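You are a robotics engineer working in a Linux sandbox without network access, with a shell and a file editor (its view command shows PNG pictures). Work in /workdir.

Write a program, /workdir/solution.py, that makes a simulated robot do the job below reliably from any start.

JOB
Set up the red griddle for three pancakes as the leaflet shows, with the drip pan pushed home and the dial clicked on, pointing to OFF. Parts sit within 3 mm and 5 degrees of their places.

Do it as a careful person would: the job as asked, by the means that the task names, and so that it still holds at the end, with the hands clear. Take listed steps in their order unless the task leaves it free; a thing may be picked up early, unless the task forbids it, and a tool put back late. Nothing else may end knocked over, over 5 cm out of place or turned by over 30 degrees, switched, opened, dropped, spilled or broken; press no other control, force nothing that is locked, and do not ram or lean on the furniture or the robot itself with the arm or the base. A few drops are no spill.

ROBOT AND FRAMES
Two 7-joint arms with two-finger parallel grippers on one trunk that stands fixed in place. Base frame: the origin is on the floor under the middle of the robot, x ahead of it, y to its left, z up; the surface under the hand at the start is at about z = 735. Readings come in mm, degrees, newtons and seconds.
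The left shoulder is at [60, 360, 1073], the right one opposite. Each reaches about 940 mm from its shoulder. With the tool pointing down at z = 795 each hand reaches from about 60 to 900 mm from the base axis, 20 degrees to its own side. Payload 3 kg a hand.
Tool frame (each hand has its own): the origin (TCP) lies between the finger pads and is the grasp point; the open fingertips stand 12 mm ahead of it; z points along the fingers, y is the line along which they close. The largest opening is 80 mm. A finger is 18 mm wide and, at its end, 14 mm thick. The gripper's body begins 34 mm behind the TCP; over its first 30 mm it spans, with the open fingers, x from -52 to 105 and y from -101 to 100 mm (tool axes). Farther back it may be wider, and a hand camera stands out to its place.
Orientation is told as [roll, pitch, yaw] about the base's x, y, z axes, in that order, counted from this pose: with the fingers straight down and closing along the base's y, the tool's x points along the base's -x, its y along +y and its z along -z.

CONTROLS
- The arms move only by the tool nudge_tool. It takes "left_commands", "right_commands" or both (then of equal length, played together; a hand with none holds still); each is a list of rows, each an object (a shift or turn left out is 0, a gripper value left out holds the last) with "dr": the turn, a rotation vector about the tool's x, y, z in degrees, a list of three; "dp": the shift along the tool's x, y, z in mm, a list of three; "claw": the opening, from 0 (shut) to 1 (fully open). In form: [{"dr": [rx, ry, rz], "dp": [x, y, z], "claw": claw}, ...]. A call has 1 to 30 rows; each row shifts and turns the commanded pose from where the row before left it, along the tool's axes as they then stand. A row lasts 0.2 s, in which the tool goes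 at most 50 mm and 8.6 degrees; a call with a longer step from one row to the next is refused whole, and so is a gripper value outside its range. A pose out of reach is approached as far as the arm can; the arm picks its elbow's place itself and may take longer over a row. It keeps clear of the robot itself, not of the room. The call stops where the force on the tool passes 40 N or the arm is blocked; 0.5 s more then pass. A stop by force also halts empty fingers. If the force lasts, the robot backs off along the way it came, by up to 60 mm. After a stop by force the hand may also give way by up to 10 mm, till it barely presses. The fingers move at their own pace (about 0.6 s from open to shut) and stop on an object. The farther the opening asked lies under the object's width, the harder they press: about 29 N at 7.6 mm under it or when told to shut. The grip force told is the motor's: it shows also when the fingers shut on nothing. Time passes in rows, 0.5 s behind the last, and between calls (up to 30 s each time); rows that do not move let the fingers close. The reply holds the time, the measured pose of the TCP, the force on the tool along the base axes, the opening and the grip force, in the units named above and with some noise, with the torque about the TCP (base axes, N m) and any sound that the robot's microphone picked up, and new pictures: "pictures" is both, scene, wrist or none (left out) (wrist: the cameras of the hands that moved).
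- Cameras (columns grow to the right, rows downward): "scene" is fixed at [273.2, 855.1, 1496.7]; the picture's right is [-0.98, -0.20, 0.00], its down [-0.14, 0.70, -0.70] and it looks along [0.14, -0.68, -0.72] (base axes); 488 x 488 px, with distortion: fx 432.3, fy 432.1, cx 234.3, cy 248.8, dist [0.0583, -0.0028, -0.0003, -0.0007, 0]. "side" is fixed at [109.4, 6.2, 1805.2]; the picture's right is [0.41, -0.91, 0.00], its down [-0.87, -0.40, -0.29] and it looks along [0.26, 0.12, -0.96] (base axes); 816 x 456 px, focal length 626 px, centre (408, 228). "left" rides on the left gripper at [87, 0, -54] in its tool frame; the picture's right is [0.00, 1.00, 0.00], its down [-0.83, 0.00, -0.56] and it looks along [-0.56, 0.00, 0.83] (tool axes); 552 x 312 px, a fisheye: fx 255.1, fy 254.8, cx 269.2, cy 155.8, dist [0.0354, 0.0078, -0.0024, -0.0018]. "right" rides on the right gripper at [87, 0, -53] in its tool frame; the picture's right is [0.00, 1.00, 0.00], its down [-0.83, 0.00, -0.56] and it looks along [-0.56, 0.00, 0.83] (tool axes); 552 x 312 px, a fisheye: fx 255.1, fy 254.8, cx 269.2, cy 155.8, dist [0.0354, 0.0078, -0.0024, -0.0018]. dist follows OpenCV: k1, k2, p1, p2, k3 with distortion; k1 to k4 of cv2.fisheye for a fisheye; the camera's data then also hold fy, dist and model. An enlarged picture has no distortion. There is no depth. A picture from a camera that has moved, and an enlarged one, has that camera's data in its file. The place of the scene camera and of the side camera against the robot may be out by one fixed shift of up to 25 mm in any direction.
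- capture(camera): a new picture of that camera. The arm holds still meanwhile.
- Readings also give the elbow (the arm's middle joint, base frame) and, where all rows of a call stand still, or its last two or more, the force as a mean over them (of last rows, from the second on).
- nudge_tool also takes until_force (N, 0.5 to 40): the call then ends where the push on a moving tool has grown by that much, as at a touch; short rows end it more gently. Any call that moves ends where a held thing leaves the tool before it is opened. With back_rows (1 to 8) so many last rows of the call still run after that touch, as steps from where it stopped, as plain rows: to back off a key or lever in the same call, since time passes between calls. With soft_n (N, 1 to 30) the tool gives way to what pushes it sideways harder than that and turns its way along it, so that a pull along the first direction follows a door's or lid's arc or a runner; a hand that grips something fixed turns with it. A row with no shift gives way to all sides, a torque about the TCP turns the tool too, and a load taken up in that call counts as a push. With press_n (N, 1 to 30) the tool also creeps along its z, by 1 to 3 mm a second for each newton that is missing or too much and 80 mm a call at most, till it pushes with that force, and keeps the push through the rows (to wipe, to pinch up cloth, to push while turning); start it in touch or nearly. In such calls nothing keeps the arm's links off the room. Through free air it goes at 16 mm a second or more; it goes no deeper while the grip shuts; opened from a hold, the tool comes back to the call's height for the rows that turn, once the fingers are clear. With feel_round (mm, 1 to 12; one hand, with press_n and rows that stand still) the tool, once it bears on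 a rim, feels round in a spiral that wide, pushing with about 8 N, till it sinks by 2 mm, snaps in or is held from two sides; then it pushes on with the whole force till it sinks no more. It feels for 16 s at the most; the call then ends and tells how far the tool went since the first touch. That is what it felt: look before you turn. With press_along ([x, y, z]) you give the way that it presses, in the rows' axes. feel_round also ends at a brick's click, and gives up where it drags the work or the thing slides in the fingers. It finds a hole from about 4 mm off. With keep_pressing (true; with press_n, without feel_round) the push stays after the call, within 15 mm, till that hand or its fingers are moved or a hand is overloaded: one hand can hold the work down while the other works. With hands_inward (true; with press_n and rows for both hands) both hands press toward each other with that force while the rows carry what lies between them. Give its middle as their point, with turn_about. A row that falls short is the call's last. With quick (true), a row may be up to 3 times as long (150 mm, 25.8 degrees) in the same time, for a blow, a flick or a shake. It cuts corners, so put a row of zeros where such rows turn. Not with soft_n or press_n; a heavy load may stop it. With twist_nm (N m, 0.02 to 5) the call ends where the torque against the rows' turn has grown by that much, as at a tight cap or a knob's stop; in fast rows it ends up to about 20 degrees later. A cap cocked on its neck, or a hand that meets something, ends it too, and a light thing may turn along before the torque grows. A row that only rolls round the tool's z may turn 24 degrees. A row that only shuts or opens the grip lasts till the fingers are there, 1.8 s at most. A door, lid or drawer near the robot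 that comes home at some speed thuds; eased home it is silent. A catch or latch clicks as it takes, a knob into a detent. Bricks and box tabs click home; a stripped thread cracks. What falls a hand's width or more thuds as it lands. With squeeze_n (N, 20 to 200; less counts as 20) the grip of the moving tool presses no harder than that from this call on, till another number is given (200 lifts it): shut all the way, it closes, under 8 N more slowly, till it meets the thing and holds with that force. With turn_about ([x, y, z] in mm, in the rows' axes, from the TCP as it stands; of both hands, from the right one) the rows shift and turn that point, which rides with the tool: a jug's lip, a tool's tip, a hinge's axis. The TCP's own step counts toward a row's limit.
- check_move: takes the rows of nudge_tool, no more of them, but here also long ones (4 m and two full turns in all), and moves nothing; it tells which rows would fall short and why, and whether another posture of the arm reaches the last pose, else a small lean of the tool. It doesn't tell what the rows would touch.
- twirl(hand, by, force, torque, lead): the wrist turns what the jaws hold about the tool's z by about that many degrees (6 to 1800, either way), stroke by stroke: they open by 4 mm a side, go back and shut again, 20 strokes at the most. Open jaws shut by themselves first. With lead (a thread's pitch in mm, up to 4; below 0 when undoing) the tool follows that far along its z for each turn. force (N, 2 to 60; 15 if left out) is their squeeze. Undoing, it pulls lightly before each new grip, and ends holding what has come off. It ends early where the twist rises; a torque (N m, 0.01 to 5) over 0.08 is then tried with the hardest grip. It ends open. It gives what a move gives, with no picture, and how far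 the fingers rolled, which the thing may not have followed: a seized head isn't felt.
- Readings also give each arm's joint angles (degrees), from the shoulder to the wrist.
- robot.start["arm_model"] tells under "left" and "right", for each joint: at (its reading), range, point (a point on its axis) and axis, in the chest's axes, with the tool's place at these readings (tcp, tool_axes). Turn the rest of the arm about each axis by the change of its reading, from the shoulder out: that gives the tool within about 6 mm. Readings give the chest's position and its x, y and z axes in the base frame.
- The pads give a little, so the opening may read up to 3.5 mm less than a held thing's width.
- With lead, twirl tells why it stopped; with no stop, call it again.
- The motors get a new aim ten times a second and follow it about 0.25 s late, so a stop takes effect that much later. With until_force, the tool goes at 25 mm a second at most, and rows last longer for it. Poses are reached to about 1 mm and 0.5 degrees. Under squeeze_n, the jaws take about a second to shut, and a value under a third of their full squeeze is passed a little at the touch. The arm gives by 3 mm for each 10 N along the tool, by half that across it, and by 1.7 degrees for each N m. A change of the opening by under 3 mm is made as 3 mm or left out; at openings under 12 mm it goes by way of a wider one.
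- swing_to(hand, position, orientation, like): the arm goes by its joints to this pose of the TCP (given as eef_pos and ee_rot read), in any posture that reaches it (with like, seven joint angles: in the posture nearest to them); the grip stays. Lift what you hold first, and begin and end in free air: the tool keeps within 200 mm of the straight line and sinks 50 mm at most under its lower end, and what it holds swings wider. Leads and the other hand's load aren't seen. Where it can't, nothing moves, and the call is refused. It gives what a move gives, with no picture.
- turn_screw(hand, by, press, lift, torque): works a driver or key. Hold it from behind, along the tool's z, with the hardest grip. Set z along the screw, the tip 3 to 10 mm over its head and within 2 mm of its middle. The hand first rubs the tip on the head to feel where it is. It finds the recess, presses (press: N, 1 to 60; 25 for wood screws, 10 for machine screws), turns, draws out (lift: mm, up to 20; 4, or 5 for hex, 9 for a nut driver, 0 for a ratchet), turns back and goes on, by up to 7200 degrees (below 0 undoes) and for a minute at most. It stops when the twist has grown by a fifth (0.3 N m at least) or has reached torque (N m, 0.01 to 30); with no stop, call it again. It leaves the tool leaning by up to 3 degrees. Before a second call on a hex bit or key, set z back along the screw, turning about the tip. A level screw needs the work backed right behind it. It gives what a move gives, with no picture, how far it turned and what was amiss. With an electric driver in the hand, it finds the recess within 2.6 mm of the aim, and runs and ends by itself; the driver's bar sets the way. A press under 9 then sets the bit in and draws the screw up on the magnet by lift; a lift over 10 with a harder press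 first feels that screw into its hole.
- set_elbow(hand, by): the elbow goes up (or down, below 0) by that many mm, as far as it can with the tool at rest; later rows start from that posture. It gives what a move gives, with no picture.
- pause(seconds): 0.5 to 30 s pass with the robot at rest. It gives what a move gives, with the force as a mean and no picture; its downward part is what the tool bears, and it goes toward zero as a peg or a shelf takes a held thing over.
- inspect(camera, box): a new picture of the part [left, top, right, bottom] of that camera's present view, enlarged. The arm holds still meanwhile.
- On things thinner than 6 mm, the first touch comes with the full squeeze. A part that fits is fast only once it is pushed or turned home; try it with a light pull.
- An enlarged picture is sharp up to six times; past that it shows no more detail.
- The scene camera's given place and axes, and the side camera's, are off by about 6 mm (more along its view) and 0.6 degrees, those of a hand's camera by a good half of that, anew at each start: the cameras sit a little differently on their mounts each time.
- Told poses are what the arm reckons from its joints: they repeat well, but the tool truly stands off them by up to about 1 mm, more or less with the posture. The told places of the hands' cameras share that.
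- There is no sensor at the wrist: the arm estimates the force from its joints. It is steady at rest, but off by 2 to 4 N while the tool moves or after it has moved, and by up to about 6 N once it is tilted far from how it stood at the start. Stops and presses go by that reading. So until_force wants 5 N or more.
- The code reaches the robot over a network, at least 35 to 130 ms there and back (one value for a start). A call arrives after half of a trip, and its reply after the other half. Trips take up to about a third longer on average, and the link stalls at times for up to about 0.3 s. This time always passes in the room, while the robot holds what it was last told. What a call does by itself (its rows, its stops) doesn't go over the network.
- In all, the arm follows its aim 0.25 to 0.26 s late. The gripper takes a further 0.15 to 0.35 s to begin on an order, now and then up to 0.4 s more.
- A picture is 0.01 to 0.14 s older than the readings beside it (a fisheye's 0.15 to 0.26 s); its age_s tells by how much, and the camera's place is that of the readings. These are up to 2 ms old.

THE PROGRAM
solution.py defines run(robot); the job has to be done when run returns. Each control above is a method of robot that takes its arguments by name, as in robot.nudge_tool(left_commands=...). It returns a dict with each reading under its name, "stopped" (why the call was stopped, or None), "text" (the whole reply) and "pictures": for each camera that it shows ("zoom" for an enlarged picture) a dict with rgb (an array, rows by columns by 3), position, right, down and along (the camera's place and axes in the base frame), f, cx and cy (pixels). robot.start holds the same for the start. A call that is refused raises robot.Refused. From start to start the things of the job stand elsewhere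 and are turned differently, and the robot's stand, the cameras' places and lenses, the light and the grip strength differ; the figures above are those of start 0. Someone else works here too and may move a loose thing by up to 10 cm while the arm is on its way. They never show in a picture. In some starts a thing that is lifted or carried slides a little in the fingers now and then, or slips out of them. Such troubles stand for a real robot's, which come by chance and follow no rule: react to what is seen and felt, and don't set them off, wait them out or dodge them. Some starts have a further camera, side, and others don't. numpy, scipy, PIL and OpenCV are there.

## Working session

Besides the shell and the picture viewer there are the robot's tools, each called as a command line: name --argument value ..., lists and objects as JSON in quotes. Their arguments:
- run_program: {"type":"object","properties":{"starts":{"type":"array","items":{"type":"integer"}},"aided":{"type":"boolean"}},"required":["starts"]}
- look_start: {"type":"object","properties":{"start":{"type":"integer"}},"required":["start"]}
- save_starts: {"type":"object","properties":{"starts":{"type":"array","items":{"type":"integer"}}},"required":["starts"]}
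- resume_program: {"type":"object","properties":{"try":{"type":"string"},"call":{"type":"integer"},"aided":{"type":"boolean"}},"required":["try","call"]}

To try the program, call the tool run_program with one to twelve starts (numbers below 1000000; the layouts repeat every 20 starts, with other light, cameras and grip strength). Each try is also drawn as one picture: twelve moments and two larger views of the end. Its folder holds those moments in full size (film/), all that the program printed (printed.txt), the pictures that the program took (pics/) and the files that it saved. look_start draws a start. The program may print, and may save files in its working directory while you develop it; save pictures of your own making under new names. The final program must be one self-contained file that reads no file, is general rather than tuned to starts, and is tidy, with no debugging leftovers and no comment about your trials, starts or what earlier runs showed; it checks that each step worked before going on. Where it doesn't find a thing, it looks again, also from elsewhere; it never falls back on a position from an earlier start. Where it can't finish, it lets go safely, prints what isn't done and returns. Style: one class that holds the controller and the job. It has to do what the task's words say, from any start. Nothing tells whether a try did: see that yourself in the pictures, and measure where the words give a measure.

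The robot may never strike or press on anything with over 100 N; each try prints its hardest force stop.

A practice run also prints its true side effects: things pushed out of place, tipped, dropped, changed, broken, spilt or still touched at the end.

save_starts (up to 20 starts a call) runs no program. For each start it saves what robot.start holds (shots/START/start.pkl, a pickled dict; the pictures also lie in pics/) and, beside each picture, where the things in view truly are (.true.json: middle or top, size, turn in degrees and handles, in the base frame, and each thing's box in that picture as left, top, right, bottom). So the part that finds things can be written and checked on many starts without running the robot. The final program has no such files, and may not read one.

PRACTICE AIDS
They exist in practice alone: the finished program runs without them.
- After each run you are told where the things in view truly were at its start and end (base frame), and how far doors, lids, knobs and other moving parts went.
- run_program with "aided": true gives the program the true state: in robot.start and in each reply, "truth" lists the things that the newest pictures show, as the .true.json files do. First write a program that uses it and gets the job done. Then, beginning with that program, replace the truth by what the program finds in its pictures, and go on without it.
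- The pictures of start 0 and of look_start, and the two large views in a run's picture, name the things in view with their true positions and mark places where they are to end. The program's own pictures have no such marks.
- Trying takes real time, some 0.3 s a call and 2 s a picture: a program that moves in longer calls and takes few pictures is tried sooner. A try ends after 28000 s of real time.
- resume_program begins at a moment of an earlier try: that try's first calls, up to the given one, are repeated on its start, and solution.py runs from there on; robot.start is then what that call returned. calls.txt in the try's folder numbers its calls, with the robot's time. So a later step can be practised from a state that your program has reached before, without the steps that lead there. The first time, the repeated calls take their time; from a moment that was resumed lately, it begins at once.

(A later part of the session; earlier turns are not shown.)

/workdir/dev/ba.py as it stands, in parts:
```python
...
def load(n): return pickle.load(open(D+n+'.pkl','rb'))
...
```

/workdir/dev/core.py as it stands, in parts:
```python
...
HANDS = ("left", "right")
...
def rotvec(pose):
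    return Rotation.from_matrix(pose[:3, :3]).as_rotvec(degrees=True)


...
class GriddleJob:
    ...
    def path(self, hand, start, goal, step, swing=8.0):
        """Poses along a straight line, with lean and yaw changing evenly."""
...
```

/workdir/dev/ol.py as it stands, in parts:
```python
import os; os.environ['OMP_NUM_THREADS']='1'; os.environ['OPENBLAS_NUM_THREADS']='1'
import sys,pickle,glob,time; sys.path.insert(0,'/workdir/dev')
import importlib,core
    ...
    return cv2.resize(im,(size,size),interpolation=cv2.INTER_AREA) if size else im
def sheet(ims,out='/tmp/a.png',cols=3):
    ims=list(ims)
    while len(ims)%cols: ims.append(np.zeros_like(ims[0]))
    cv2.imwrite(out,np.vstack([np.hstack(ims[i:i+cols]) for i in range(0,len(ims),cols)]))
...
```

```bash
cd /workdir; cut -c1-260 runs/006_start0/log.txt | sed "s/'size'.*'yaw'/'yaw'/; s/'name': //" | grep -v '^$'
```

```text
left (505.6,177.2,735.3) yaw -89.3 tilt [-0. -0.]
right (505.6,176.5,733.2) yaw -89.3 tilt [ 0. -0.]
plate found (444.8,555.3,742.8) yaw 0.1 tilt [-0.3 -0. ] 0.93 {'griddle plate', 'centre': [445.0, 555.0, 758.0], 'yaw': 0.0, 'tilt': 0, 'foot_top_z': [743.0, 773.0]}
plate down left (445.0,602.3,765.5) yaw -0.2 tilt [-0.3  0. ] w 19.8 g 0.0 F [2.  1.4 0.6] M [-0.14, 0.13, 0.1] stop None []
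plate shut left (444.8,602.3,765.5) yaw -0.1 tilt [-0.1  0. ] w 4.5 g 29.0 F [3.1 1.4 0.4] M [-0.04, -0.09, 0.11] stop None []
plate lifted left (444.2,603.2,834.3) yaw 0.2 tilt [-0.4 -0.2] w 4.5 g 29.0 F [ 2.6  0.1 -4.3] M [0.14, 0.36, 0.06] stop None []
plate slid (0.0,0.4,-0.3) yaw -0.1 tilt [-0.  0.] 0.9 {'griddle plate', 'centre': [444.0, 557.0, 827.0], 'yaw': 0.0, 'tilt': 0, 'foot_top_z': [811.0, 843.0]} (444.5,556.5,811.5) yaw 0.3 tilt [-0.6 -0.2]
plate over left (583.3,177.9,960.8) yaw -89.6 tilt [-0.3 -0.4] w 4.5 g 28.9 F [ 3.1  1.9 -4.1] M [-0.18, 0.06, 0.07] stop None []
plate slid2 (-0.3,-0.1,0.1) yaw -0.3 tilt [-0.4  0.3] 0.91
plate set left (583.0,178.3,803.7) yaw -89.1 tilt [ 0.  -0.3] w 4.5 g 28.6 F [ 2.7  2.  -1.1] M [-0.16, -0.08, -0.07] stop None []
(-0.2,-0.2,-0.9) yaw 0.0 tilt [-0.3  0.3]
plate open left (582.3,178.2,803.3) yaw -89.1 tilt [ 0.  -0.3] w 14.4 g 0.0 F [ 0.8 -1.1  1.1] M [0.15, -0.04, 0.08] stop None []
plate after (-0.8,0.5,0.8) yaw 0.0 tilt [-1.2  0.6] 0.77 {'griddle plate', 'centre': [536.0, 178.0, 796.0], 'yaw': -89.0, 'tilt': 0, 'foot_top_z': [781.0, 811.0]} (536.6,177.6,781.5) yaw -89.3 tilt [-0. -0.]
ring0 found (344.4,290.9,734.8) yaw -86.5 tilt [-0.  0.] 0.92 {'pancake ring', 'centre': [344.0, 291.0, 755.0], 'yaw': -49.0, 'tilt': 0, 'foot_top_z': [735.0, 775.0]}
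ring0 down left (344.6,290.9,769.7) yaw 3.5 tilt [-0.3  0.1] w 80.0 g 0.1 F [2.3 1.8 0.9] M [-0.22, 0.12, 0.14] stop None []
ring0 shut left (344.7,290.9,769.8) yaw 3.5 tilt [-0.3  0.1] w 61.1 g 29.0 F [2.6 2.8 2. ] M [-0.31, 0.26, 0.02] stop None []
ring0 lifted left (344.2,290.8,839.5) yaw 3.5 tilt [-0.3  0.1] w 61.1 g 29.5 F [ 3.3 -0.5 -1.3] M [0.03, 0.27, 0.02] stop None []
ring0 slid (0.2,-0.3,0.7) yaw -2.5 tilt [ 0.1 -0.4] 0.96 {'pancake ring', 'centre': [344.0, 291.0, 825.0], 'yaw': -49.0, 'tilt': 0, 'foot_top_z': [805.0, 845.0]} (343.7,290.6,805.2) yaw -89.0 tilt [-0.4 -0.1]
ring0 over left (531.1,264.0,960.6) yaw 3.4 tilt [0.1 0. ] w 61.1 g 28.9 F [0.3 1.4 0.3] M [-0.14, -0.15, 0.08] stop None []
ring0 slid2 (-0.2,0.0,-0.3) yaw 0.0 tilt [-0.1  0.1] 0.83
ring0 set left (530.9,263.5,821.0) yaw 2.9 tilt [0.2 0.3] w 61.1 g 29.1 F [1.4 1.9 1.8] M [-0.08, 0.07, 0.06] stop stopped in row 5 (left hand): the force on the tool changed by as much as was asked; the commanded pose now lies on the row's line, as far along 
(-0.3,-0.3,-0.0) yaw -0.3 tilt [-0.2  0.2]
ring0 open left (530.9,263.5,821.0) yaw 2.9 tilt [0.2 0.3] w 70.1 g 0.2 F [1.5 1.6 1.5] M [-0.07, 0.07, 0.07] stop None []
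ring0 after (-0.0,-0.4,-0.1) yaw -1.1 tilt [-0.3 -0.1] 0.86 {'pancake ring', 'centre': [530.0, 264.0, 806.0], 'yaw': -49.0, 'tilt': 0, 'foot_top_z': [786.0, 826.0]} (530.6,263.5,786.5) yaw -89.3 tilt [-0. -0.]
ring1 found (393.1,418.3,743.1) yaw -87.8 tilt [-0.2  0. ] 0.9 {'pancake ring', 'centre': [393.0, 418.0, 763.0], 'yaw': -115.0, 'tilt': 0, 'foot_top_z': [743.0, 783.0]}
ring1 down left (392.9,418.7,778.1) yaw 2.4 tilt [-0.   0.3] w 80.0 g 0.1 F [ 3.3  0.2 -0.1] M [-0.02, 0.21, 0.09] stop None []
ring1 shut left (392.8,418.5,778.1) yaw 2.4 tilt [0.1 0.3] w 61.4 g 29.4 F [ 3.4  0.5 -0.4] M [-0.06, 0.21, 0.11] stop None []
ring1 lifted left (393.1,418.1,848.1) yaw 2.4 tilt [-0.4  0.2] w 61.4 g 28.9 F [-0.9  0.2  0.5] M [0.04, -0.21, 0.1] stop None []
ring1 slid (-0.5,-0.2,-0.1) yaw -0.0 tilt [0.5 0.2] 0.95 {'pancake ring', 'centre': [393.0, 418.0, 833.0], 'yaw': -115.0, 'tilt': 0, 'foot_top_z': [813.0, 853.0]} (393.3,418.1,813.0) yaw -87.8 tilt [-0.4 -0.6]
ring1 over left (531.8,177.5,960.5) yaw 0.7 tilt [-0.   0.6] w 61.4 g 29.1 F [ 3.6  0.4 -1. ] M [-0.01, 0.32, 0.02] stop None []
ring1 slid2 (0.1,0.2,0.4) yaw 0.0 tilt [-0.5 -0.1] 0.88
ring1 set left (531.8,177.6,821.2) yaw 1.0 tilt [0.1 0.3] w 61.4 g 28.9 F [ 2.6 -0.3  0.7] M [0.11, 0.19, 0.09] stop stopped in row 6 (left hand): the force on the tool changed by as much as was asked; the commanded pose now lies on the row's line, as far alon
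(-0.3,0.4,0.1) yaw 0.1 tilt [-0. -0.]
ring1 open left (531.8,177.5,821.2) yaw 1.0 tilt [0.2 0.3] w 70.4 g 0.1 F [ 2.4 -0.5  0.7] M [0.12, 0.18, 0.09] stop None []
ring1 after (-0.2,0.3,-0.5) yaw 1.5 tilt [-0.1 -0.1] 0.86 {'pancake ring', 'centre': [532.0, 178.0, 806.0], 'yaw': -116.0, 'tilt': 0, 'foot_top_z': [786.0, 826.0]} (531.6,177.6,786.5) yaw -89.3 tilt [-0. -0.]
ring2 found (576.0,420.7,741.9) yaw -88.2 tilt [0.1 0.1] 0.86 {'pancake ring', 'centre': [575.0, 421.0, 763.0], 'yaw': -90.0, 'tilt': 0, 'foot_top_z': [743.0, 783.0]}
ring2 down left (575.9,420.2,777.3) yaw 1.7 tilt [0.3 0.3] w 80.0 g 0.0 F [2.  0.9 1.6] M [-0.12, 0.15, 0.1] stop None []
ring2 shut left (575.9,420.1,777.3) yaw 1.7 tilt [ 0.5 -0.1] w 62.1 g 28.9 F [3.  1.5 0.9] M [-0.22, 0.16, 0.02] stop None []
ring2 lifted left (577.0,421.1,846.7) yaw 1.8 tilt [-0.1  0.1] w 62.1 g 29.3 F [ 2.8  1.8 -1. ] M [-0.11, 0.17, 0.1] stop None []
ring2 slid (0.7,-1.3,1.3) yaw -1.9 tilt [ 0.3 -0.3] 0.94 {'pancake ring', 'centre': [576.0, 421.0, 832.0], 'yaw': -90.0, 'tilt': 1, 'foot_top_z': [812.0, 853.0]} (575.7,420.6,812.6) yaw -90.0 tilt [-0.8 -0.1]
ring2 over left (534.4,91.4,960.0) yaw 2.5 tilt [0.6 0. ] w 62.1 g 28.7 F [ 2.   0.7 -0.8] M [0.03, 0.11, -0.07] stop None []
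ring2 slid2 (-0.1,0.4,0.5) yaw 0.0 tilt [-0.4 -0.1] 0.86
ring2 set left (533.2,91.3,820.2) yaw 2.4 tilt [ 0.7 -0.2] w 62.1 g 29.0 F [1.  0.5 0.9] M [-0.06, 0.07, 0.08] stop stopped in row 6 (left hand): the force on the tool changed by as much as was asked; the commanded pose now lies on the row's line, as far along
(0.2,-0.1,0.2) yaw -0.1 tilt [-0.  -0.1]
ring2 open left (533.2,91.3,820.2) yaw 2.4 tilt [ 0.7 -0.2] w 70.1 g 0.0 F [1.  0.7 0.8] M [-0.05, 0.05, 0.09] stop None []
ring2 after (0.5,-0.3,-0.2) yaw 1.9 tilt [-0.2 -0.1] 0.85 {'pancake ring', 'centre': [532.0, 91.0, 806.0], 'yaw': -89.0, 'tilt': 0, 'foot_top_z': [786.0, 826.0]} (532.7,91.6,786.5) yaw -89.3 tilt [-0. -0.]
collar0 found (361.9,52.2,732.8) yaw -89.5 tilt [-0.1 -0.1] 0.78 {'paper collar', 'centre': [362.0, 53.0, 761.0], 'yaw': -3.0, 'tilt': 0, 'foot_top_z': [735.0, 787.0]}
collar0 down right (361.6,52.2,784.3) yaw 0.6 tilt [-0.1 -0.3] w 80.0 g 0.0 F [-0.1  2.3 -1.3] M [-0.23, 0.04, 0.0] stop None []
collar0 shut right (362.5,51.8,785.1) yaw 0.2 tilt [-0.1 -0. ] w 41.3 g 16.2 F [1.4 1.  1.5] M [-0.3, 0.16, -0.07] stop None ['heard: crack']
collar0 lifted right (361.2,52.1,854.6) yaw 0.5 tilt [ 0.1 -0.2] w 29.1 g 14.7 F [-0.1  2.1 -1.2] M [-0.27, 0.01, -0.11] stop None []
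collar0 slid (-2.5,-0.1,-1.7) yaw 0.4 tilt [-0.7  0.8] 0.31 {'paper collar', 'centre': [361.0, 53.0, 829.0], 'yaw': -7.0, 'tilt': 0, 'foot_top_z': [803.0, 855.0]} (360.6,55.2,800.6) yaw -88.8 tilt [0.9 0.4]
collar0 over right (530.2,261.4,958.0) yaw 0.4 tilt [-0.7 -0.4] w 23.4 g 15.1 F [ 0.3  2.1 -2.5] M [-0.3, -0.03, -0.19] stop None []
collar0 slid2 (0.4,-0.0,0.0) yaw -0.0 tilt [-0.1 -0.9] 0.32
collar0 set right (530.8,260.5,840.4) yaw -0.1 tilt [ 0.3 -0.5] w 23.7 g 15.0 F [ 0.   0.3 -1.6] M [-0.16, 0.05, -0.06] stop None []
(-0.6,0.1,2.0) yaw -0.1 tilt [-0.2  0.2]
collar0 open right (530.8,260.4,840.2) yaw -0.1 tilt [ 0.3 -0.5] w 67.8 g 0.2 F [ 0.   0.  -1.4] M [-0.13, 0.03, -0.06] stop None []
collar0 after (-0.6,-1.9,-5.4) yaw -1.6 tilt [3.1 0.5] 0.67 {'paper collar', 'centre': [531.0, 262.0, 812.0], 'yaw': -6.0, 'tilt': 0, 'foot_top_z': [786.0, 838.0]} (530.4,262.9,784.4) yaw -89.3 tilt [ 0. -0.]
collar1 found (485.9,-133.4,740.8) yaw -91.5 tilt [-0.1 -0.1] 0.95 {'paper collar', 'centre': [486.0, -133.0, 769.0], 'yaw': 116.0, 'tilt': 0, 'foot_top_z': [743.0, 795.0]}
collar1 down right (486.1,-132.9,793.3) yaw -1.6 tilt [-0.  -0.2] w 79.7 g 0.1 F [-0.7  2.8 -1.8] M [-0.27, 0.06, 0.1] stop None []
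collar1 shut right (486.3,-132.8,793.8) yaw -1.6 tilt [-0.1 -0.3] w 30.4 g 24.1 F [-1.9  0.9  1.6] M [-0.18, -0.15, 0.05] stop None ['heard: crack']
collar1 lifted right (485.5,-133.2,862.2) yaw -1.6 tilt [-0.1  0. ] w 23.4 g 26.1 F [ 0.   1.7 -2.2] M [-0.26, 0.04, -0.2] stop None []
collar1 slid (-1.8,0.1,1.5) yaw -2.9 tilt [-0.9  0.9] 0.22 {'paper collar', 'centre': [485.0, -133.0, 837.0], 'yaw': 114.0, 'tilt': 0, 'foot_top_z': [811.0, 863.0]} (485.0,-132.0,810.7) yaw -94.3 tilt [0.8 1.1]
collar1 over right (531.3,176.0,959.8) yaw 3.6 tilt [-0.8 -1.3] w 23.4 g 26.3 F [-1.3  0.5 -1.1] M [-0.05, -0.09, -0.09] stop None []
collar1 slid2 (0.6,-0.1,0.6) yaw 0.0 tilt [-0.1 -1.3] 0.28
collar1 set right (531.2,176.2,837.3) yaw 3.1 tilt [ 0.2 -1.3] w 23.0 g 25.3 F [-0.7  1.5 -1. ] M [-0.21, -0.05, 0.16] stop None []
(-0.1,0.1,1.9) yaw -0.3 tilt [-0.  -0.2]
collar1 open right (531.2,176.3,837.7) yaw 3.1 tilt [ 0.4 -1.3] w 67.5 g 0.0 F [-0.4 -0.3  1. ] M [0.1, -0.06, -0.03] stop None []
collar1 after (-1.5,-7.1,-3.5) yaw 0.9 tilt [-0.4  0.3] 0.71 {'paper collar', 'centre': [531.0, 178.0, 812.0], 'yaw': 117.0, 'tilt': 0, 'foot_top_z': [786.0, 838.0]} (531.5,176.9,784.4) yaw -89.3 tilt [ 0. -0.]
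collar2 found (604.5,-96.1,740.6) yaw -89.9 tilt [-0.1 -0.1] 0.95 {'paper collar', 'centre': [605.0, -96.0, 769.0], 'yaw': -15.0, 'tilt': 0, 'foot_top_z': [743.0, 795.0]}
collar2 down right (604.9,-124.0,824.2) yaw 0.1 tilt [-0.3 -0.2] w 23.4 g 0.2 F [ 1.3  2.  -1.3] M [-0.31, 0.19, 0.07] stop stopped in row 1 (right hand): the force on the tool changed by as much as was asked; the commanded pose now lies on the row's line, as 
collar2 shut right (604.7,-124.1,824.0) yaw 0.1 tilt [0.2 0. ] w 0.0 g 10.7 F [ 0.1  0.9 -2.4] M [-0.08, 0.05, 0.03] stop None []
collar2 lifted right (604.3,-124.2,863.6) yaw -0.0 tilt [-0.3 -0.3] w 0.0 g 11.2 F [-0.1 -0.1 -1.5] M [-0.07, 0.01, -0.08] stop None []
collar2 slid (-0.4,-1.6,-3.7) yaw -0.7 tilt [0.8 1.8] 0.21 {'paper collar', 'centre': [605.0, -94.0, 769.0], 'yaw': -15.0, 'tilt': 0, 'foot_top_z': [743.0, 795.0]} (603.1,-96.6,776.3) yaw -90.7 tilt [ 1.2 -1.2]
collar2 over right (536.4,65.6,960.8) yaw 1.2 tilt [-1.3  1.1] w 0.0 g 10.9 F [-1.3  2.9 -1.6] M [-0.32, -0.16, -0.1] stop None []
collar2 slid2 (0.8,0.2,0.2) yaw 0.0 tilt [ 0.4 -0. ] 0.12
collar2 set right (537.1,65.9,874.5) yaw 1.2 tilt [-1.7  1.2] w 0.0 g 10.9 F [-0.6  0.5 -0.5] M [-0.13, -0.14, 0.13] stop None []
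(0.4,0.6,2.3) yaw -0.2 tilt [ 0.1 -0.2]
collar2 open right (537.0,66.0,874.6) yaw 1.2 tilt [-1.7  1.2] w 14.1 g 0.1 F [-0.5  0.4 -0.2] M [-0.11, -0.14, 0.13] stop None []
collar2 after (0.4,-3.3,-3.3) yaw -0.4 tilt [2.7 0. ] 0.78 {'paper collar', 'centre': [531.0, 178.0, 812.0], 'yaw': 117.0, 'tilt': 0, 'foot_top_z': [786.0, 838.0]} (532.7,90.9,784.4) yaw -89.3 tilt [ 0. -0.]
cover0 found (277.4,-147.2,740.3) yaw -88.9 tilt [  0.  -11.7] 0.77 {'steam cover', 'centre': [268.0, -147.0, 786.0], 'yaw': 104.0, 'tilt': 11, 'foot_top_z': [733.0, 839.0]}
cover0 down right (260.3,-147.3,823.7) yaw 1.1 tilt [ -0.3 -11.9] w 49.0 g 0.0 F [ 0.7  3.2 -2. ] M [-0.28, 0.12, 0.03] stop None []
cover0 shut right (260.3,-147.3,823.8) yaw 1.2 tilt [ -0.2 -11.9] w 21.1 g 28.7 F [ 0.6  2.9 -1.8] M [-0.24, 0.14, 0.05] stop None []
cover0 lifted right (260.7,-147.5,894.0) yaw 1.1 tilt [  0.2 -11.7] w 21.1 g 29.3 F [ 0.7  2.6 -1.7] M [-0.29, 0.07, -0.24] stop None []
cover0 slid (0.3,-0.7,0.9) yaw -0.7 tilt [ 0.2 -0. ] 0.72 {'steam cover', 'centre': [268.0, -147.0, 856.0], 'yaw': 104.0, 'tilt': 11, 'foot_top_z': [804.0, 909.0]} (276.7,-147.2,811.2) yaw -89.6 tilt [  0.4 -11.6]
cover0 over right (532.6,263.1,959.4) yaw 1.2 tilt [-0.4 -0.1] w 21.1 g 28.8 F [ 1.4  2.2 -2.3] M [-0.27, 0.11, -0.08] stop None []
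cover0 slid2 (-0.5,-0.6,0.5) yaw -0.0 tilt [-0.1  0.1] 0.64
cover0 set right (531.6,262.8,869.7) yaw 1.6 tilt [-0.1 -0.2] w 21.1 g 29.3 F [-0.5  2.3 -0.8] M [-0.21, -0.01, 0.06] stop stopped in row 16 (right hand): the force on the tool changed by as much as was asked; the commanded pose now lies on the row's line, as 
(-0.3,-0.2,1.4) yaw 0.1 tilt [0.  0.2]
cover0 open right (531.5,262.4,869.7) yaw 1.6 tilt [-0.1 -0.2] w 40.0 g 0.1 F [-0.1  2.1 -0.8] M [-0.24, -0.03, -0.01] stop None []
cover0 after (0.8,-1.2,-1.5) yaw -1.4 tilt [-1.1 -0.9] 0.67 {'steam cover', 'centre': [530.0, 264.0, 831.0], 'yaw': 104.0, 'tilt': 0, 'foot_top_z': [786.0, 876.0]} (530.4,262.9,784.4) yaw -89.3 tilt [ 0. -0.]
cover1 found (440.8,-281.0,738.8) yaw -92.0 tilt [ 9.5 -0.3] 0.67 {'steam cover', 'centre': [440.0, -288.0, 786.0], 'yaw': -164.0, 'tilt': 10, 'foot_top_z': [733.0, 839.0]}
cover1 down right (441.0,-295.1,822.2) yaw -1.8 tilt [ 9.7 -0.2] w 49.9 g 0.0 F [-0.3  0.8 -0.8] M [-0.19, 0.02, 0.13] stop None []
cover1 shut right (440.6,-295.5,822.3) yaw -1.9 tilt [ 9.4 -0.3] w 21.8 g 28.9 F [-0.2  1.9 -0.4] M [-0.2, 0.16, -0.06] stop None []
cover1 lifted right (440.1,-294.9,892.9) yaw -1.9 tilt [ 9.4 -0.3] w 21.8 g 28.8 F [ 0.   1.3 -0.8] M [-0.22, 0.13, -0.05] stop None []
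cover1 slid (-0.3,-1.2,2.3) yaw -0.9 tilt [0.8 0.7] 0.67 {'steam cover', 'centre': [440.0, -289.0, 857.0], 'yaw': -165.0, 'tilt': 10, 'foot_top_z': [804.0, 909.0]} (439.1,-280.4,811.7) yaw -93.0 tilt [10.2 -1.1]
cover1 over right (536.0,176.9,961.7) yaw 1.4 tilt [-0.5  0.8] w 21.8 g 29.1 F [ 0.   1.9 -3.2] M [-0.3, -0.02, -0.07] stop None []
cover1 slid2 (-0.4,-0.4,0.1) yaw -0.0 tilt [-0.3  0.4] 0.72
cover1 set right (534.0,178.3,868.7) yaw 1.8 tilt [-1.1  0.4] w 21.8 g 29.1 F [-0.5  1.  -0.6] M [-0.08, 0.0, -0.07] stop stopped in row 16 (right hand): the force on the tool changed by as much as was asked; the commanded pose now lies on the row's line, as f
(-1.2,-0.0,2.0) yaw 0.1 tilt [0.1 0.1]
cover1 open right (534.2,177.3,869.0) yaw 1.8 tilt [-1.1  0.4] w 40.0 g 0.0 F [-0.2  1.7 -1. ] M [-0.19, 0.07, -0.13] stop None []
cover1 after (-0.8,-1.5,-1.8) yaw -0.4 tilt [-1.1 -0. ] 0.72 {'steam cover', 'centre': [531.0, 178.0, 831.0], 'yaw': -162.0, 'tilt': 0, 'foot_top_z': [786.0, 876.0]} (531.5,176.9,784.4) yaw -89.3 tilt [ 0. -0.]
cover2 found (602.4,-179.0,741.3) yaw -90.7 tilt [4.1 0.4] 0.09 {'steam cover', 'centre': [607.0, -161.0, 788.0], 'yaw': 174.0, 'tilt': 0, 'foot_top_z': [743.0, 833.0]}
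cover2 down right (603.4,-185.0,843.4) yaw -0.6 tilt [3.9 0.6] w 49.9 g 0.0 F [-0.4  1.9 -0.5] M [-0.12, 0.04, 0.0] stop stopped in row 1 (right hand): the force on the tool changed by as much as was asked; the commanded pose now lies on the row's line, as far
cover2 shut right (603.8,-184.4,845.1) yaw -0.6 tilt [4.  0.5] w 0.0 g 21.8 F [-0.4  1.5  1.9] M [-0.07, -0.03, -0.24] stop None []
cover2 lifted right (602.4,-185.5,894.2) yaw -0.7 tilt [4.  0.5] w 0.0 g 21.8 F [-0.3  0.4 -2. ] M [-0.08, 0.04, -0.13] stop None []
cover2 slid (-5.1,7.2,3.1) yaw 0.5 tilt [1.5 2. ] 0.42 {'steam cover', 'centre': [607.0, -174.0, 788.0], 'yaw': 173.0, 'tilt': 0, 'foot_top_z': [743.0, 833.0]} (608.4,-175.4,793.9) yaw -90.4 tilt [ 6.  -1.1]
cover2 over right (529.2,91.6,960.5) yaw 0.2 tilt [-2.2  1.5] w 0.0 g 21.4 F [ 0.8  0.8 -1.7] M [-0.11, 0.1, -0.13] stop None []
cover2 slid2 (-1.0,-0.2,-0.2) yaw -0.0 tilt [0.  0.1] 0.34
cover2 set right (528.2,90.8,882.7) yaw 0.2 tilt [-2.1  1.5] w 0.0 g 21.3 F [ 0.   1.7 -0.9] M [-0.2, -0.01, 0.16] stop None []
(-0.5,-0.6,-2.8) yaw -0.2 tilt [0.1 0. ]
cover2 open right (528.2,90.8,882.7) yaw 0.7 tilt [-2.1  1.5] w 40.0 g 0.1 F [-0.8  1.5 -0.6] M [-0.31, -0.1, 0.12] stop None []
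cover2 after (-0.7,13.8,-0.8) yaw 1.9 tilt [ 5.9 -0.2] 0.42 {'steam cover', 'centre': [531.0, 178.0, 831.0], 'yaw': -162.0, 'tilt': 0, 'foot_top_z': [786.0, 876.0]} (532.7,90.9,784.4) yaw -89.3 tilt [ 0. -0.]
pan found (387.9,-47.0,740.3) yaw -89.7 tilt [ 0.  -0.5] 0.89 {'drip pan', 'centre': [388.0, -47.0, 754.0], 'yaw': -90.0, 'tilt': 0, 'foot_top_z': [743.0, 765.0]}
pan down right (350.9,-47.5,755.1) yaw 0.3 tilt [ 0.  -0.5] w 45.8 g 0.1 F [-1.5  0.3  1.4] M [-0.15, -0.1, -0.04] stop None []
pan shut right (350.9,-47.4,755.1) yaw 0.3 tilt [ 0.  -0.4] w 25.9 g 29.3 F [-1.7  2.   3.7] M [-0.29, -0.12, -0.02] stop None []
pan lifted right (350.6,-48.3,824.6) yaw 0.3 tilt [ 0.1 -0.9] w 25.9 g 28.5 F [-0.3  2.4 -3. ] M [-0.41, 0.11, -0.06] stop None []
pan slid (0.3,-2.0,0.5) yaw 0.2 tilt [-1.4 -0. ] 0.83 {'drip pan', 'centre': [388.0, -48.0, 824.0], 'yaw': -90.0, 'tilt': 0, 'foot_top_z': [812.0, 835.0]} (385.7,-48.2,810.5) yaw -89.5 tilt [0.1 0.4]
pan over right (323.3,245.1,960.1) yaw 0.6 tilt [ 0.2 -1.3] w 25.9 g 29.1 F [-0.3  1.2 -1.7] M [-0.1, 0.06, -0.08] stop None []
pan slid2 (-0.0,-0.3,0.7) yaw 0.2 tilt [1.3 0.1] 0.84
pan in right (338.5,245.5,757.0) yaw 0.2 tilt [-0.2 -0. ] w 25.9 g 29.2 F [-9.1  1.1 -0.6] M [-0.22, -0.2, -0.15] stop None []
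(-0.7,-65.6,1.9) yaw -0.2 tilt [-0.  -0.1]
pan in right (360.3,245.7,756.7) yaw 0.8 tilt [-0.2 -0.1] w 25.9 g 29.0 F [-15.4   2.4   2.8] M [-0.39, -0.13, -0.14] stop None []
(-1.0,-43.7,1.7) yaw 0.4 tilt [ 0.1 -0.1]
pan in right (383.0,245.9,756.7) yaw 0.7 tilt [-0.1 -0. ] w 25.9 g 28.9 F [-15.1   2.4   4. ] M [-0.32, -0.06, -0.05] stop None []
(-0.8,-21.1,1.6) yaw 0.3 tilt [-0. -0.]
pan in right (396.5,246.0,756.5) yaw 0.5 tilt [ 0.1 -0.1] w 25.9 g 29.5 F [-16.2   4.4   3.4] M [-0.39, -0.15, -0.06] stop None []
(-0.7,-7.5,1.5) yaw 0.1 tilt [0.1 0.2]
pan in right (406.7,246.8,756.3) yaw -0.2 tilt [0.2 0.7] w 25.9 g 29.0 F [-18.9   6.9   5. ] M [-0.32, 0.12, -0.26] stop None []
(-1.0,2.5,0.8) yaw -0.6 tilt [-0.7  0.3]
t: 320.3
left_eef_pos: [439.1, 519.3, 1115.3]
left_ee_rot: [0.0, 0.0, -0.1]
left_contact_force: [2.2, 0.9, 0.2]
left_moment: [-0.02, 0.19, 0.03]
left_grip_width: 70.1
left_grip_force: 0.0
left_joint angles: [-58.2, -30.3, 30.9, 137.7, 16.0, 69.7, -36.7]
left_elbow: [44.1, 253.9, 1381.9]
right_eef_pos: [406.7, 246.8, 756.3]
right_ee_rot: [0.2, 0.7, -0.2]
right_contact_force: [-18.9, 6.9, 5.0]
right_moment: [-0.32, 0.12, -0.26]
right_grip_width: 25.9
right_grip_force: 29.0
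right_joint angles: [-91.0, -60.5, 143.8, 85.0, 43.7, 49.4, 37.4]
right_elbow: [114.1, -53.0, 1171.0]
right joints allow a turn about the tool's z of: [90.0, -250.0]
chest position: [-0.6, 0.1, 1072.9]
chest axes: [[1.0, 0.0, 0.0005], [0.0, 1.0, 0.0], [-0.0005, 0.0, 1.0]]
pan open right (406.7,246.8,756.2) yaw -0.2 tilt [0.2 0.7] w 40.0 g 0.1 F [-0.9  2.6 -0.4] M [-0.38, -0.03, -0.05] stop None []
pan after (-1.0,5.2,1.9) yaw -3.0 tilt [-1.9 -0.9] 0.48 {'drip pan', 'centre': [446.0, 248.0, 756.0], 'yaw': -91.0, 'tilt': 1, 'foot_top_z': [744.0, 768.0]} (438.7,245.7,741.2) yaw -89.3 tilt [ 0. -0.]
dial found (388.5,-144.2,742.3) yaw -28.8 tilt [-0.6 -0.6] 0.81 {'heat dial', 'centre': [388.0, -143.0, 752.0], 'yaw': -29.0, 'tilt': 0, 'foot_top_z': [743.0, 761.0]}
dial down right (388.2,-144.1,760.5) yaw 61.1 tilt [12.5 -7.7] w 49.9 g 0.1 F [ 0.   2.1 -0.2] M [-0.17, -0.09, -0.08] stop None []
dial shut right (388.3,-144.0,760.5) yaw 61.5 tilt [12.6 -7.6] w 28.5 g 28.9 F [ 0.4  1.3 -1.3] M [-0.06, 0.04, -0.09] stop None []
dial lifted right (388.1,-144.1,829.4) yaw 61.4 tilt [12.4 -8. ] w 28.5 g 29.3 F [ 1.5 -0.1 -2.1] M [-0.05, 0.2, -0.13] stop None []
dial slid (0.0,-1.7,0.2) yaw 0.1 tilt [2.3 0.4] 0.73 {'heat dial', 'centre': [389.0, -144.0, 821.0], 'yaw': -30.0, 'tilt': 0, 'foot_top_z': [812.0, 830.0]} (387.6,-145.9,811.4) yaw -28.9 tilt [ 1.4 -1.8]
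dial over right (451.2,75.3,960.2) yaw 0.7 tilt [ -0.  -12.6] w 28.5 g 29.0 F [ 0.4  1.9 -1.9] M [-0.26, -0.01, -0.17] stop None []
dial slid2 (-0.2,-0.2,0.4) yaw -0.5 tilt [-0.2  0.7] 0.66
dial set right (451.7,77.3,810.7) yaw 1.8 tilt [ -0.5 -13. ] w 28.5 g 28.7 F [ 0.   4.9 -0.9] M [-0.26, -0.04, -0.06] stop None []
(-0.9,0.4,12.5) yaw 0.3 tilt [ 0.2 -0. ]
dial set right (451.8,77.9,807.7) yaw 1.3 tilt [ -0.1 -12.8] w 28.5 g 29.0 F [1.5 7.3 1.7] M [-0.08, -0.12, 0.02] stop None []
(-1.7,0.4,9.5) yaw -0.2 tilt [0.  0.5]
dial set right (451.6,77.9,802.7) yaw 1.7 tilt [ -0.  -12.9] w 28.5 g 28.9 F [ 4.9 11.   0.5] M [0.02, 0.07, -0.02] stop None []
(-1.7,0.3,4.5) yaw 0.2 tilt [0.1 0.5]
dial set right (451.5,78.1,801.7) yaw 1.5 tilt [ -0.5 -13. ] w 28.5 g 29.2 F [ 3.2 10.1  8. ] M [0.08, -0.08, 0.05] stop None []
(-1.7,0.2,3.5) yaw 0.0 tilt [ 0.2 -0. ]
dial set right (451.6,78.1,800.7) yaw 1.6 tilt [ -0.2 -13. ] w 28.5 g 28.7 F [-1.   8.4 25.5] M [0.14, 0.0, 0.07] stop None ['heard: snap']
(-1.8,0.3,2.5) yaw 0.2 tilt [0.2 0.3]
t: 351.6
left_eef_pos: [439.1, 519.4, 1115.3]
left_ee_rot: [0.0, 0.0, -0.1]
left_contact_force: [1.5, 2.1, 1.5]
left_moment: [-0.11, 0.13, 0.08]
left_grip_width: 70.1
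left_grip_force: 0.0
left_joint angles: [-58.0, -30.2, 30.8, 137.7, 15.9, 69.7, -36.6]
left_elbow: [44.0, 254.9, 1382.0]
right_eef_pos: [451.6, 78.1, 800.7]
right_ee_rot: [-0.6, -13.0, 1.7]
right_contact_force: [-1.0, 8.4, 25.5]
right_moment: [0.14, 0.0, 0.07]
right_grip_width: 28.5
right_grip_force: 28.7
right_joint angles: [-91.7, -38.3, 144.4, 122.6, 28.9, 20.5, 31.9]
right_elbow: [115.1, -112.9, 1278.9]
right joints allow a turn about the tool's z of: [110.0, -260.0]
chest position: [-0.5, 0.2, 1072.9]
chest axes: [[1.0, 0.0, 0.0005], [0.0, 1.0, -0.0001], [-0.0005, 0.0001, 1.0]]
heard: snap
dial open right (451.6,78.1,800.8) yaw 1.6 tilt [ -0.2 -13. ] w 40.6 g 0.2 F [ 0.1 -0.4 -2. ] M [0.09, -0.03, 0.06] stop None []
dial after (-1.3,1.3,2.1) yaw 0.1 tilt [-0.  -0.3] 0.91 {'heat dial', 'centre': [452.0, 78.0, 792.0], 'yaw': -89.0, 'tilt': 0, 'foot_top_z': [783.0, 802.0]} (448.8,76.1,780.7) yaw -89.3 tilt [ 0. -0.]
```

View /workdir/runs/006_start0/film.png

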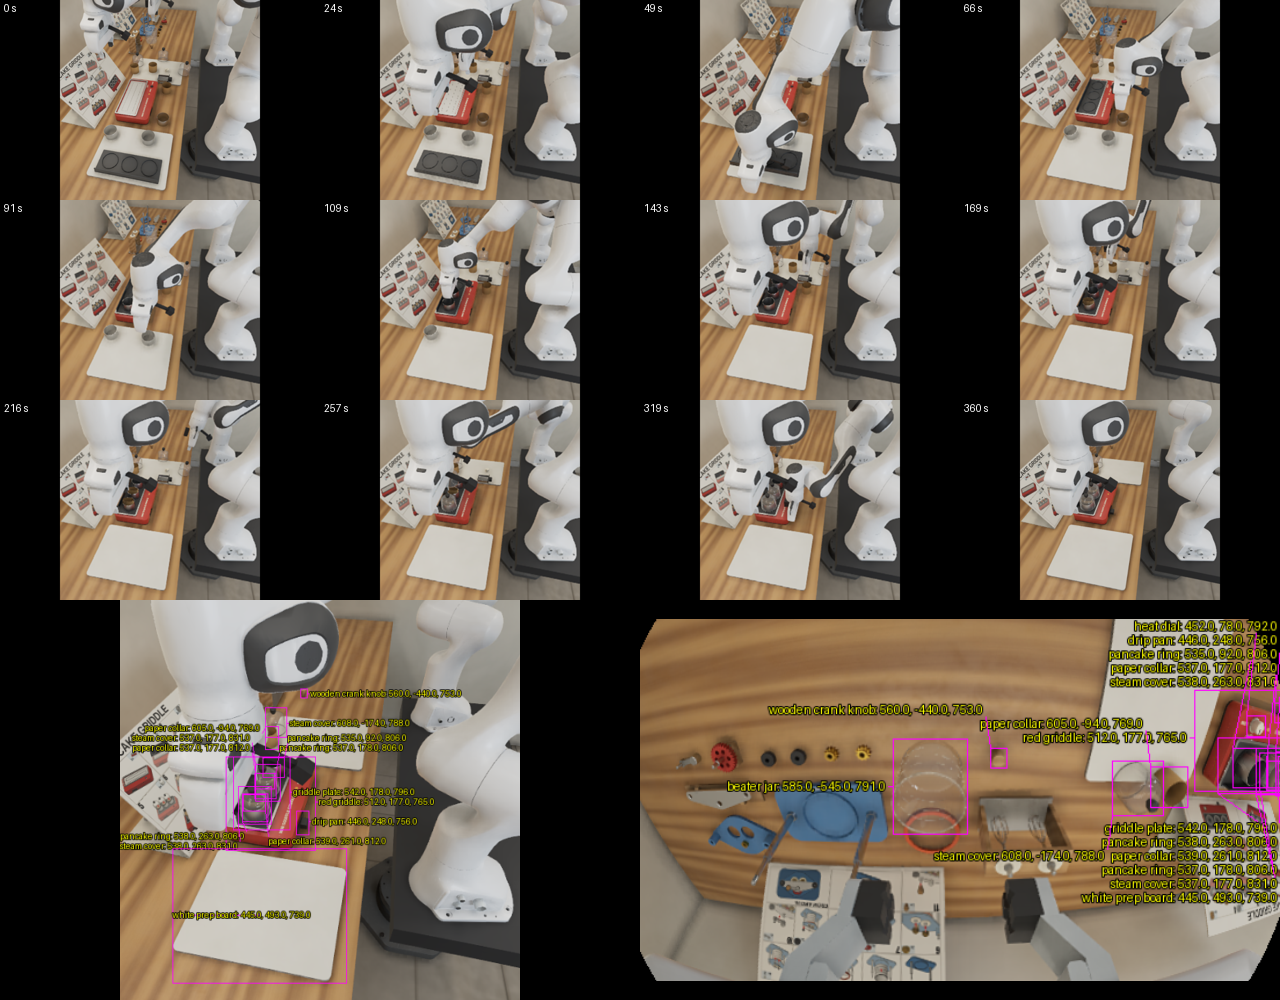

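```bash
cd /workdir
cat > /tmp/a.py <<'E'
import sys; sys.path.insert(0,'/workdir/dev')
from ol import *
import json
print([ [t['foot_top_z'][0] for t in json.load(open(glob.glob(f'shots/{s}/pics/*scene*.true.json')[0])) if 'red gr' in t['name']] if 0 else 0 for s in range(1)])
V=pickle.load(open('runs/006_start0/views.pkl','rb'))
names=['plate_wide','ring1_wide','collar1_hover','cover1_hover','cover1_after','pan_b','pan_hover','pan_wide','pan_after','dial_hover','dial_wide','dial_after']
ims=[]
for n in names:
    im=(255*(V[n].rgb[::-1,::-1,::-1]/255.)**0.7).astype(np.uint8)
    im=cv2.resize(im,(460,460),interpolation=cv2.INTER_AREA); cv2.putText(im,n,(5,20),0,0.6,(0,255,0),2); ims.append(im)
sheet(ims,'/tmp/a.png',4)
print({h:(V['me'][h][:3,3],rotvec(V['me'][h])) for h in HANDS})
E
python3 /tmp/a.py; grep -h -o '"name": "red griddle"[^}]*foot_top_z": \[[0-9.]*' -r shots/*/ --include=*.json | grep -o '[0-9.]*$' | sort | uniq -c; ls shots/0 shots/0/pics; head -c 400 shots/0/pics/*scene.true.json
```

```text
[0]
{'left': (array([ 0.34, -0.79, -3.73]), array([-0.03,  0.07, -0.25])), 'right': (array([0.25, 0.12, 1.31]), array([-0.39,  0.51,  0.38]))}
     80 735.0
shots/0:
pics
start.pkl

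shots/0/pics:
000_left.json
000_left.png
000_left.true.json
000_right.json
000_right.png
000_right.true.json
000_scene.json
000_scene.png
000_scene.true.json
000_side.json
000_side.png
000_side.true.json
{"time_s": 0.0, "things": [{"name": "red griddle", "centre": [506.0, 177.0, 765.0], "size": [310.0, 177.0, 60.0], "yaw": -89.0, "tilt": 0, "foot_top_z": [735.0, 794.0], "box": [133, 191, 238, 305]}, {"name": "griddle plate", "centre": [445.0, 555.0, 758.0], "size": [270.0, 100.0, 30.0], "yaw": 0.0, "tilt": 0, "foot_top_z": [743.0, 773.0], "box": [81, 364, 249, 450]}, {"name": "pancake ring", "cent
```

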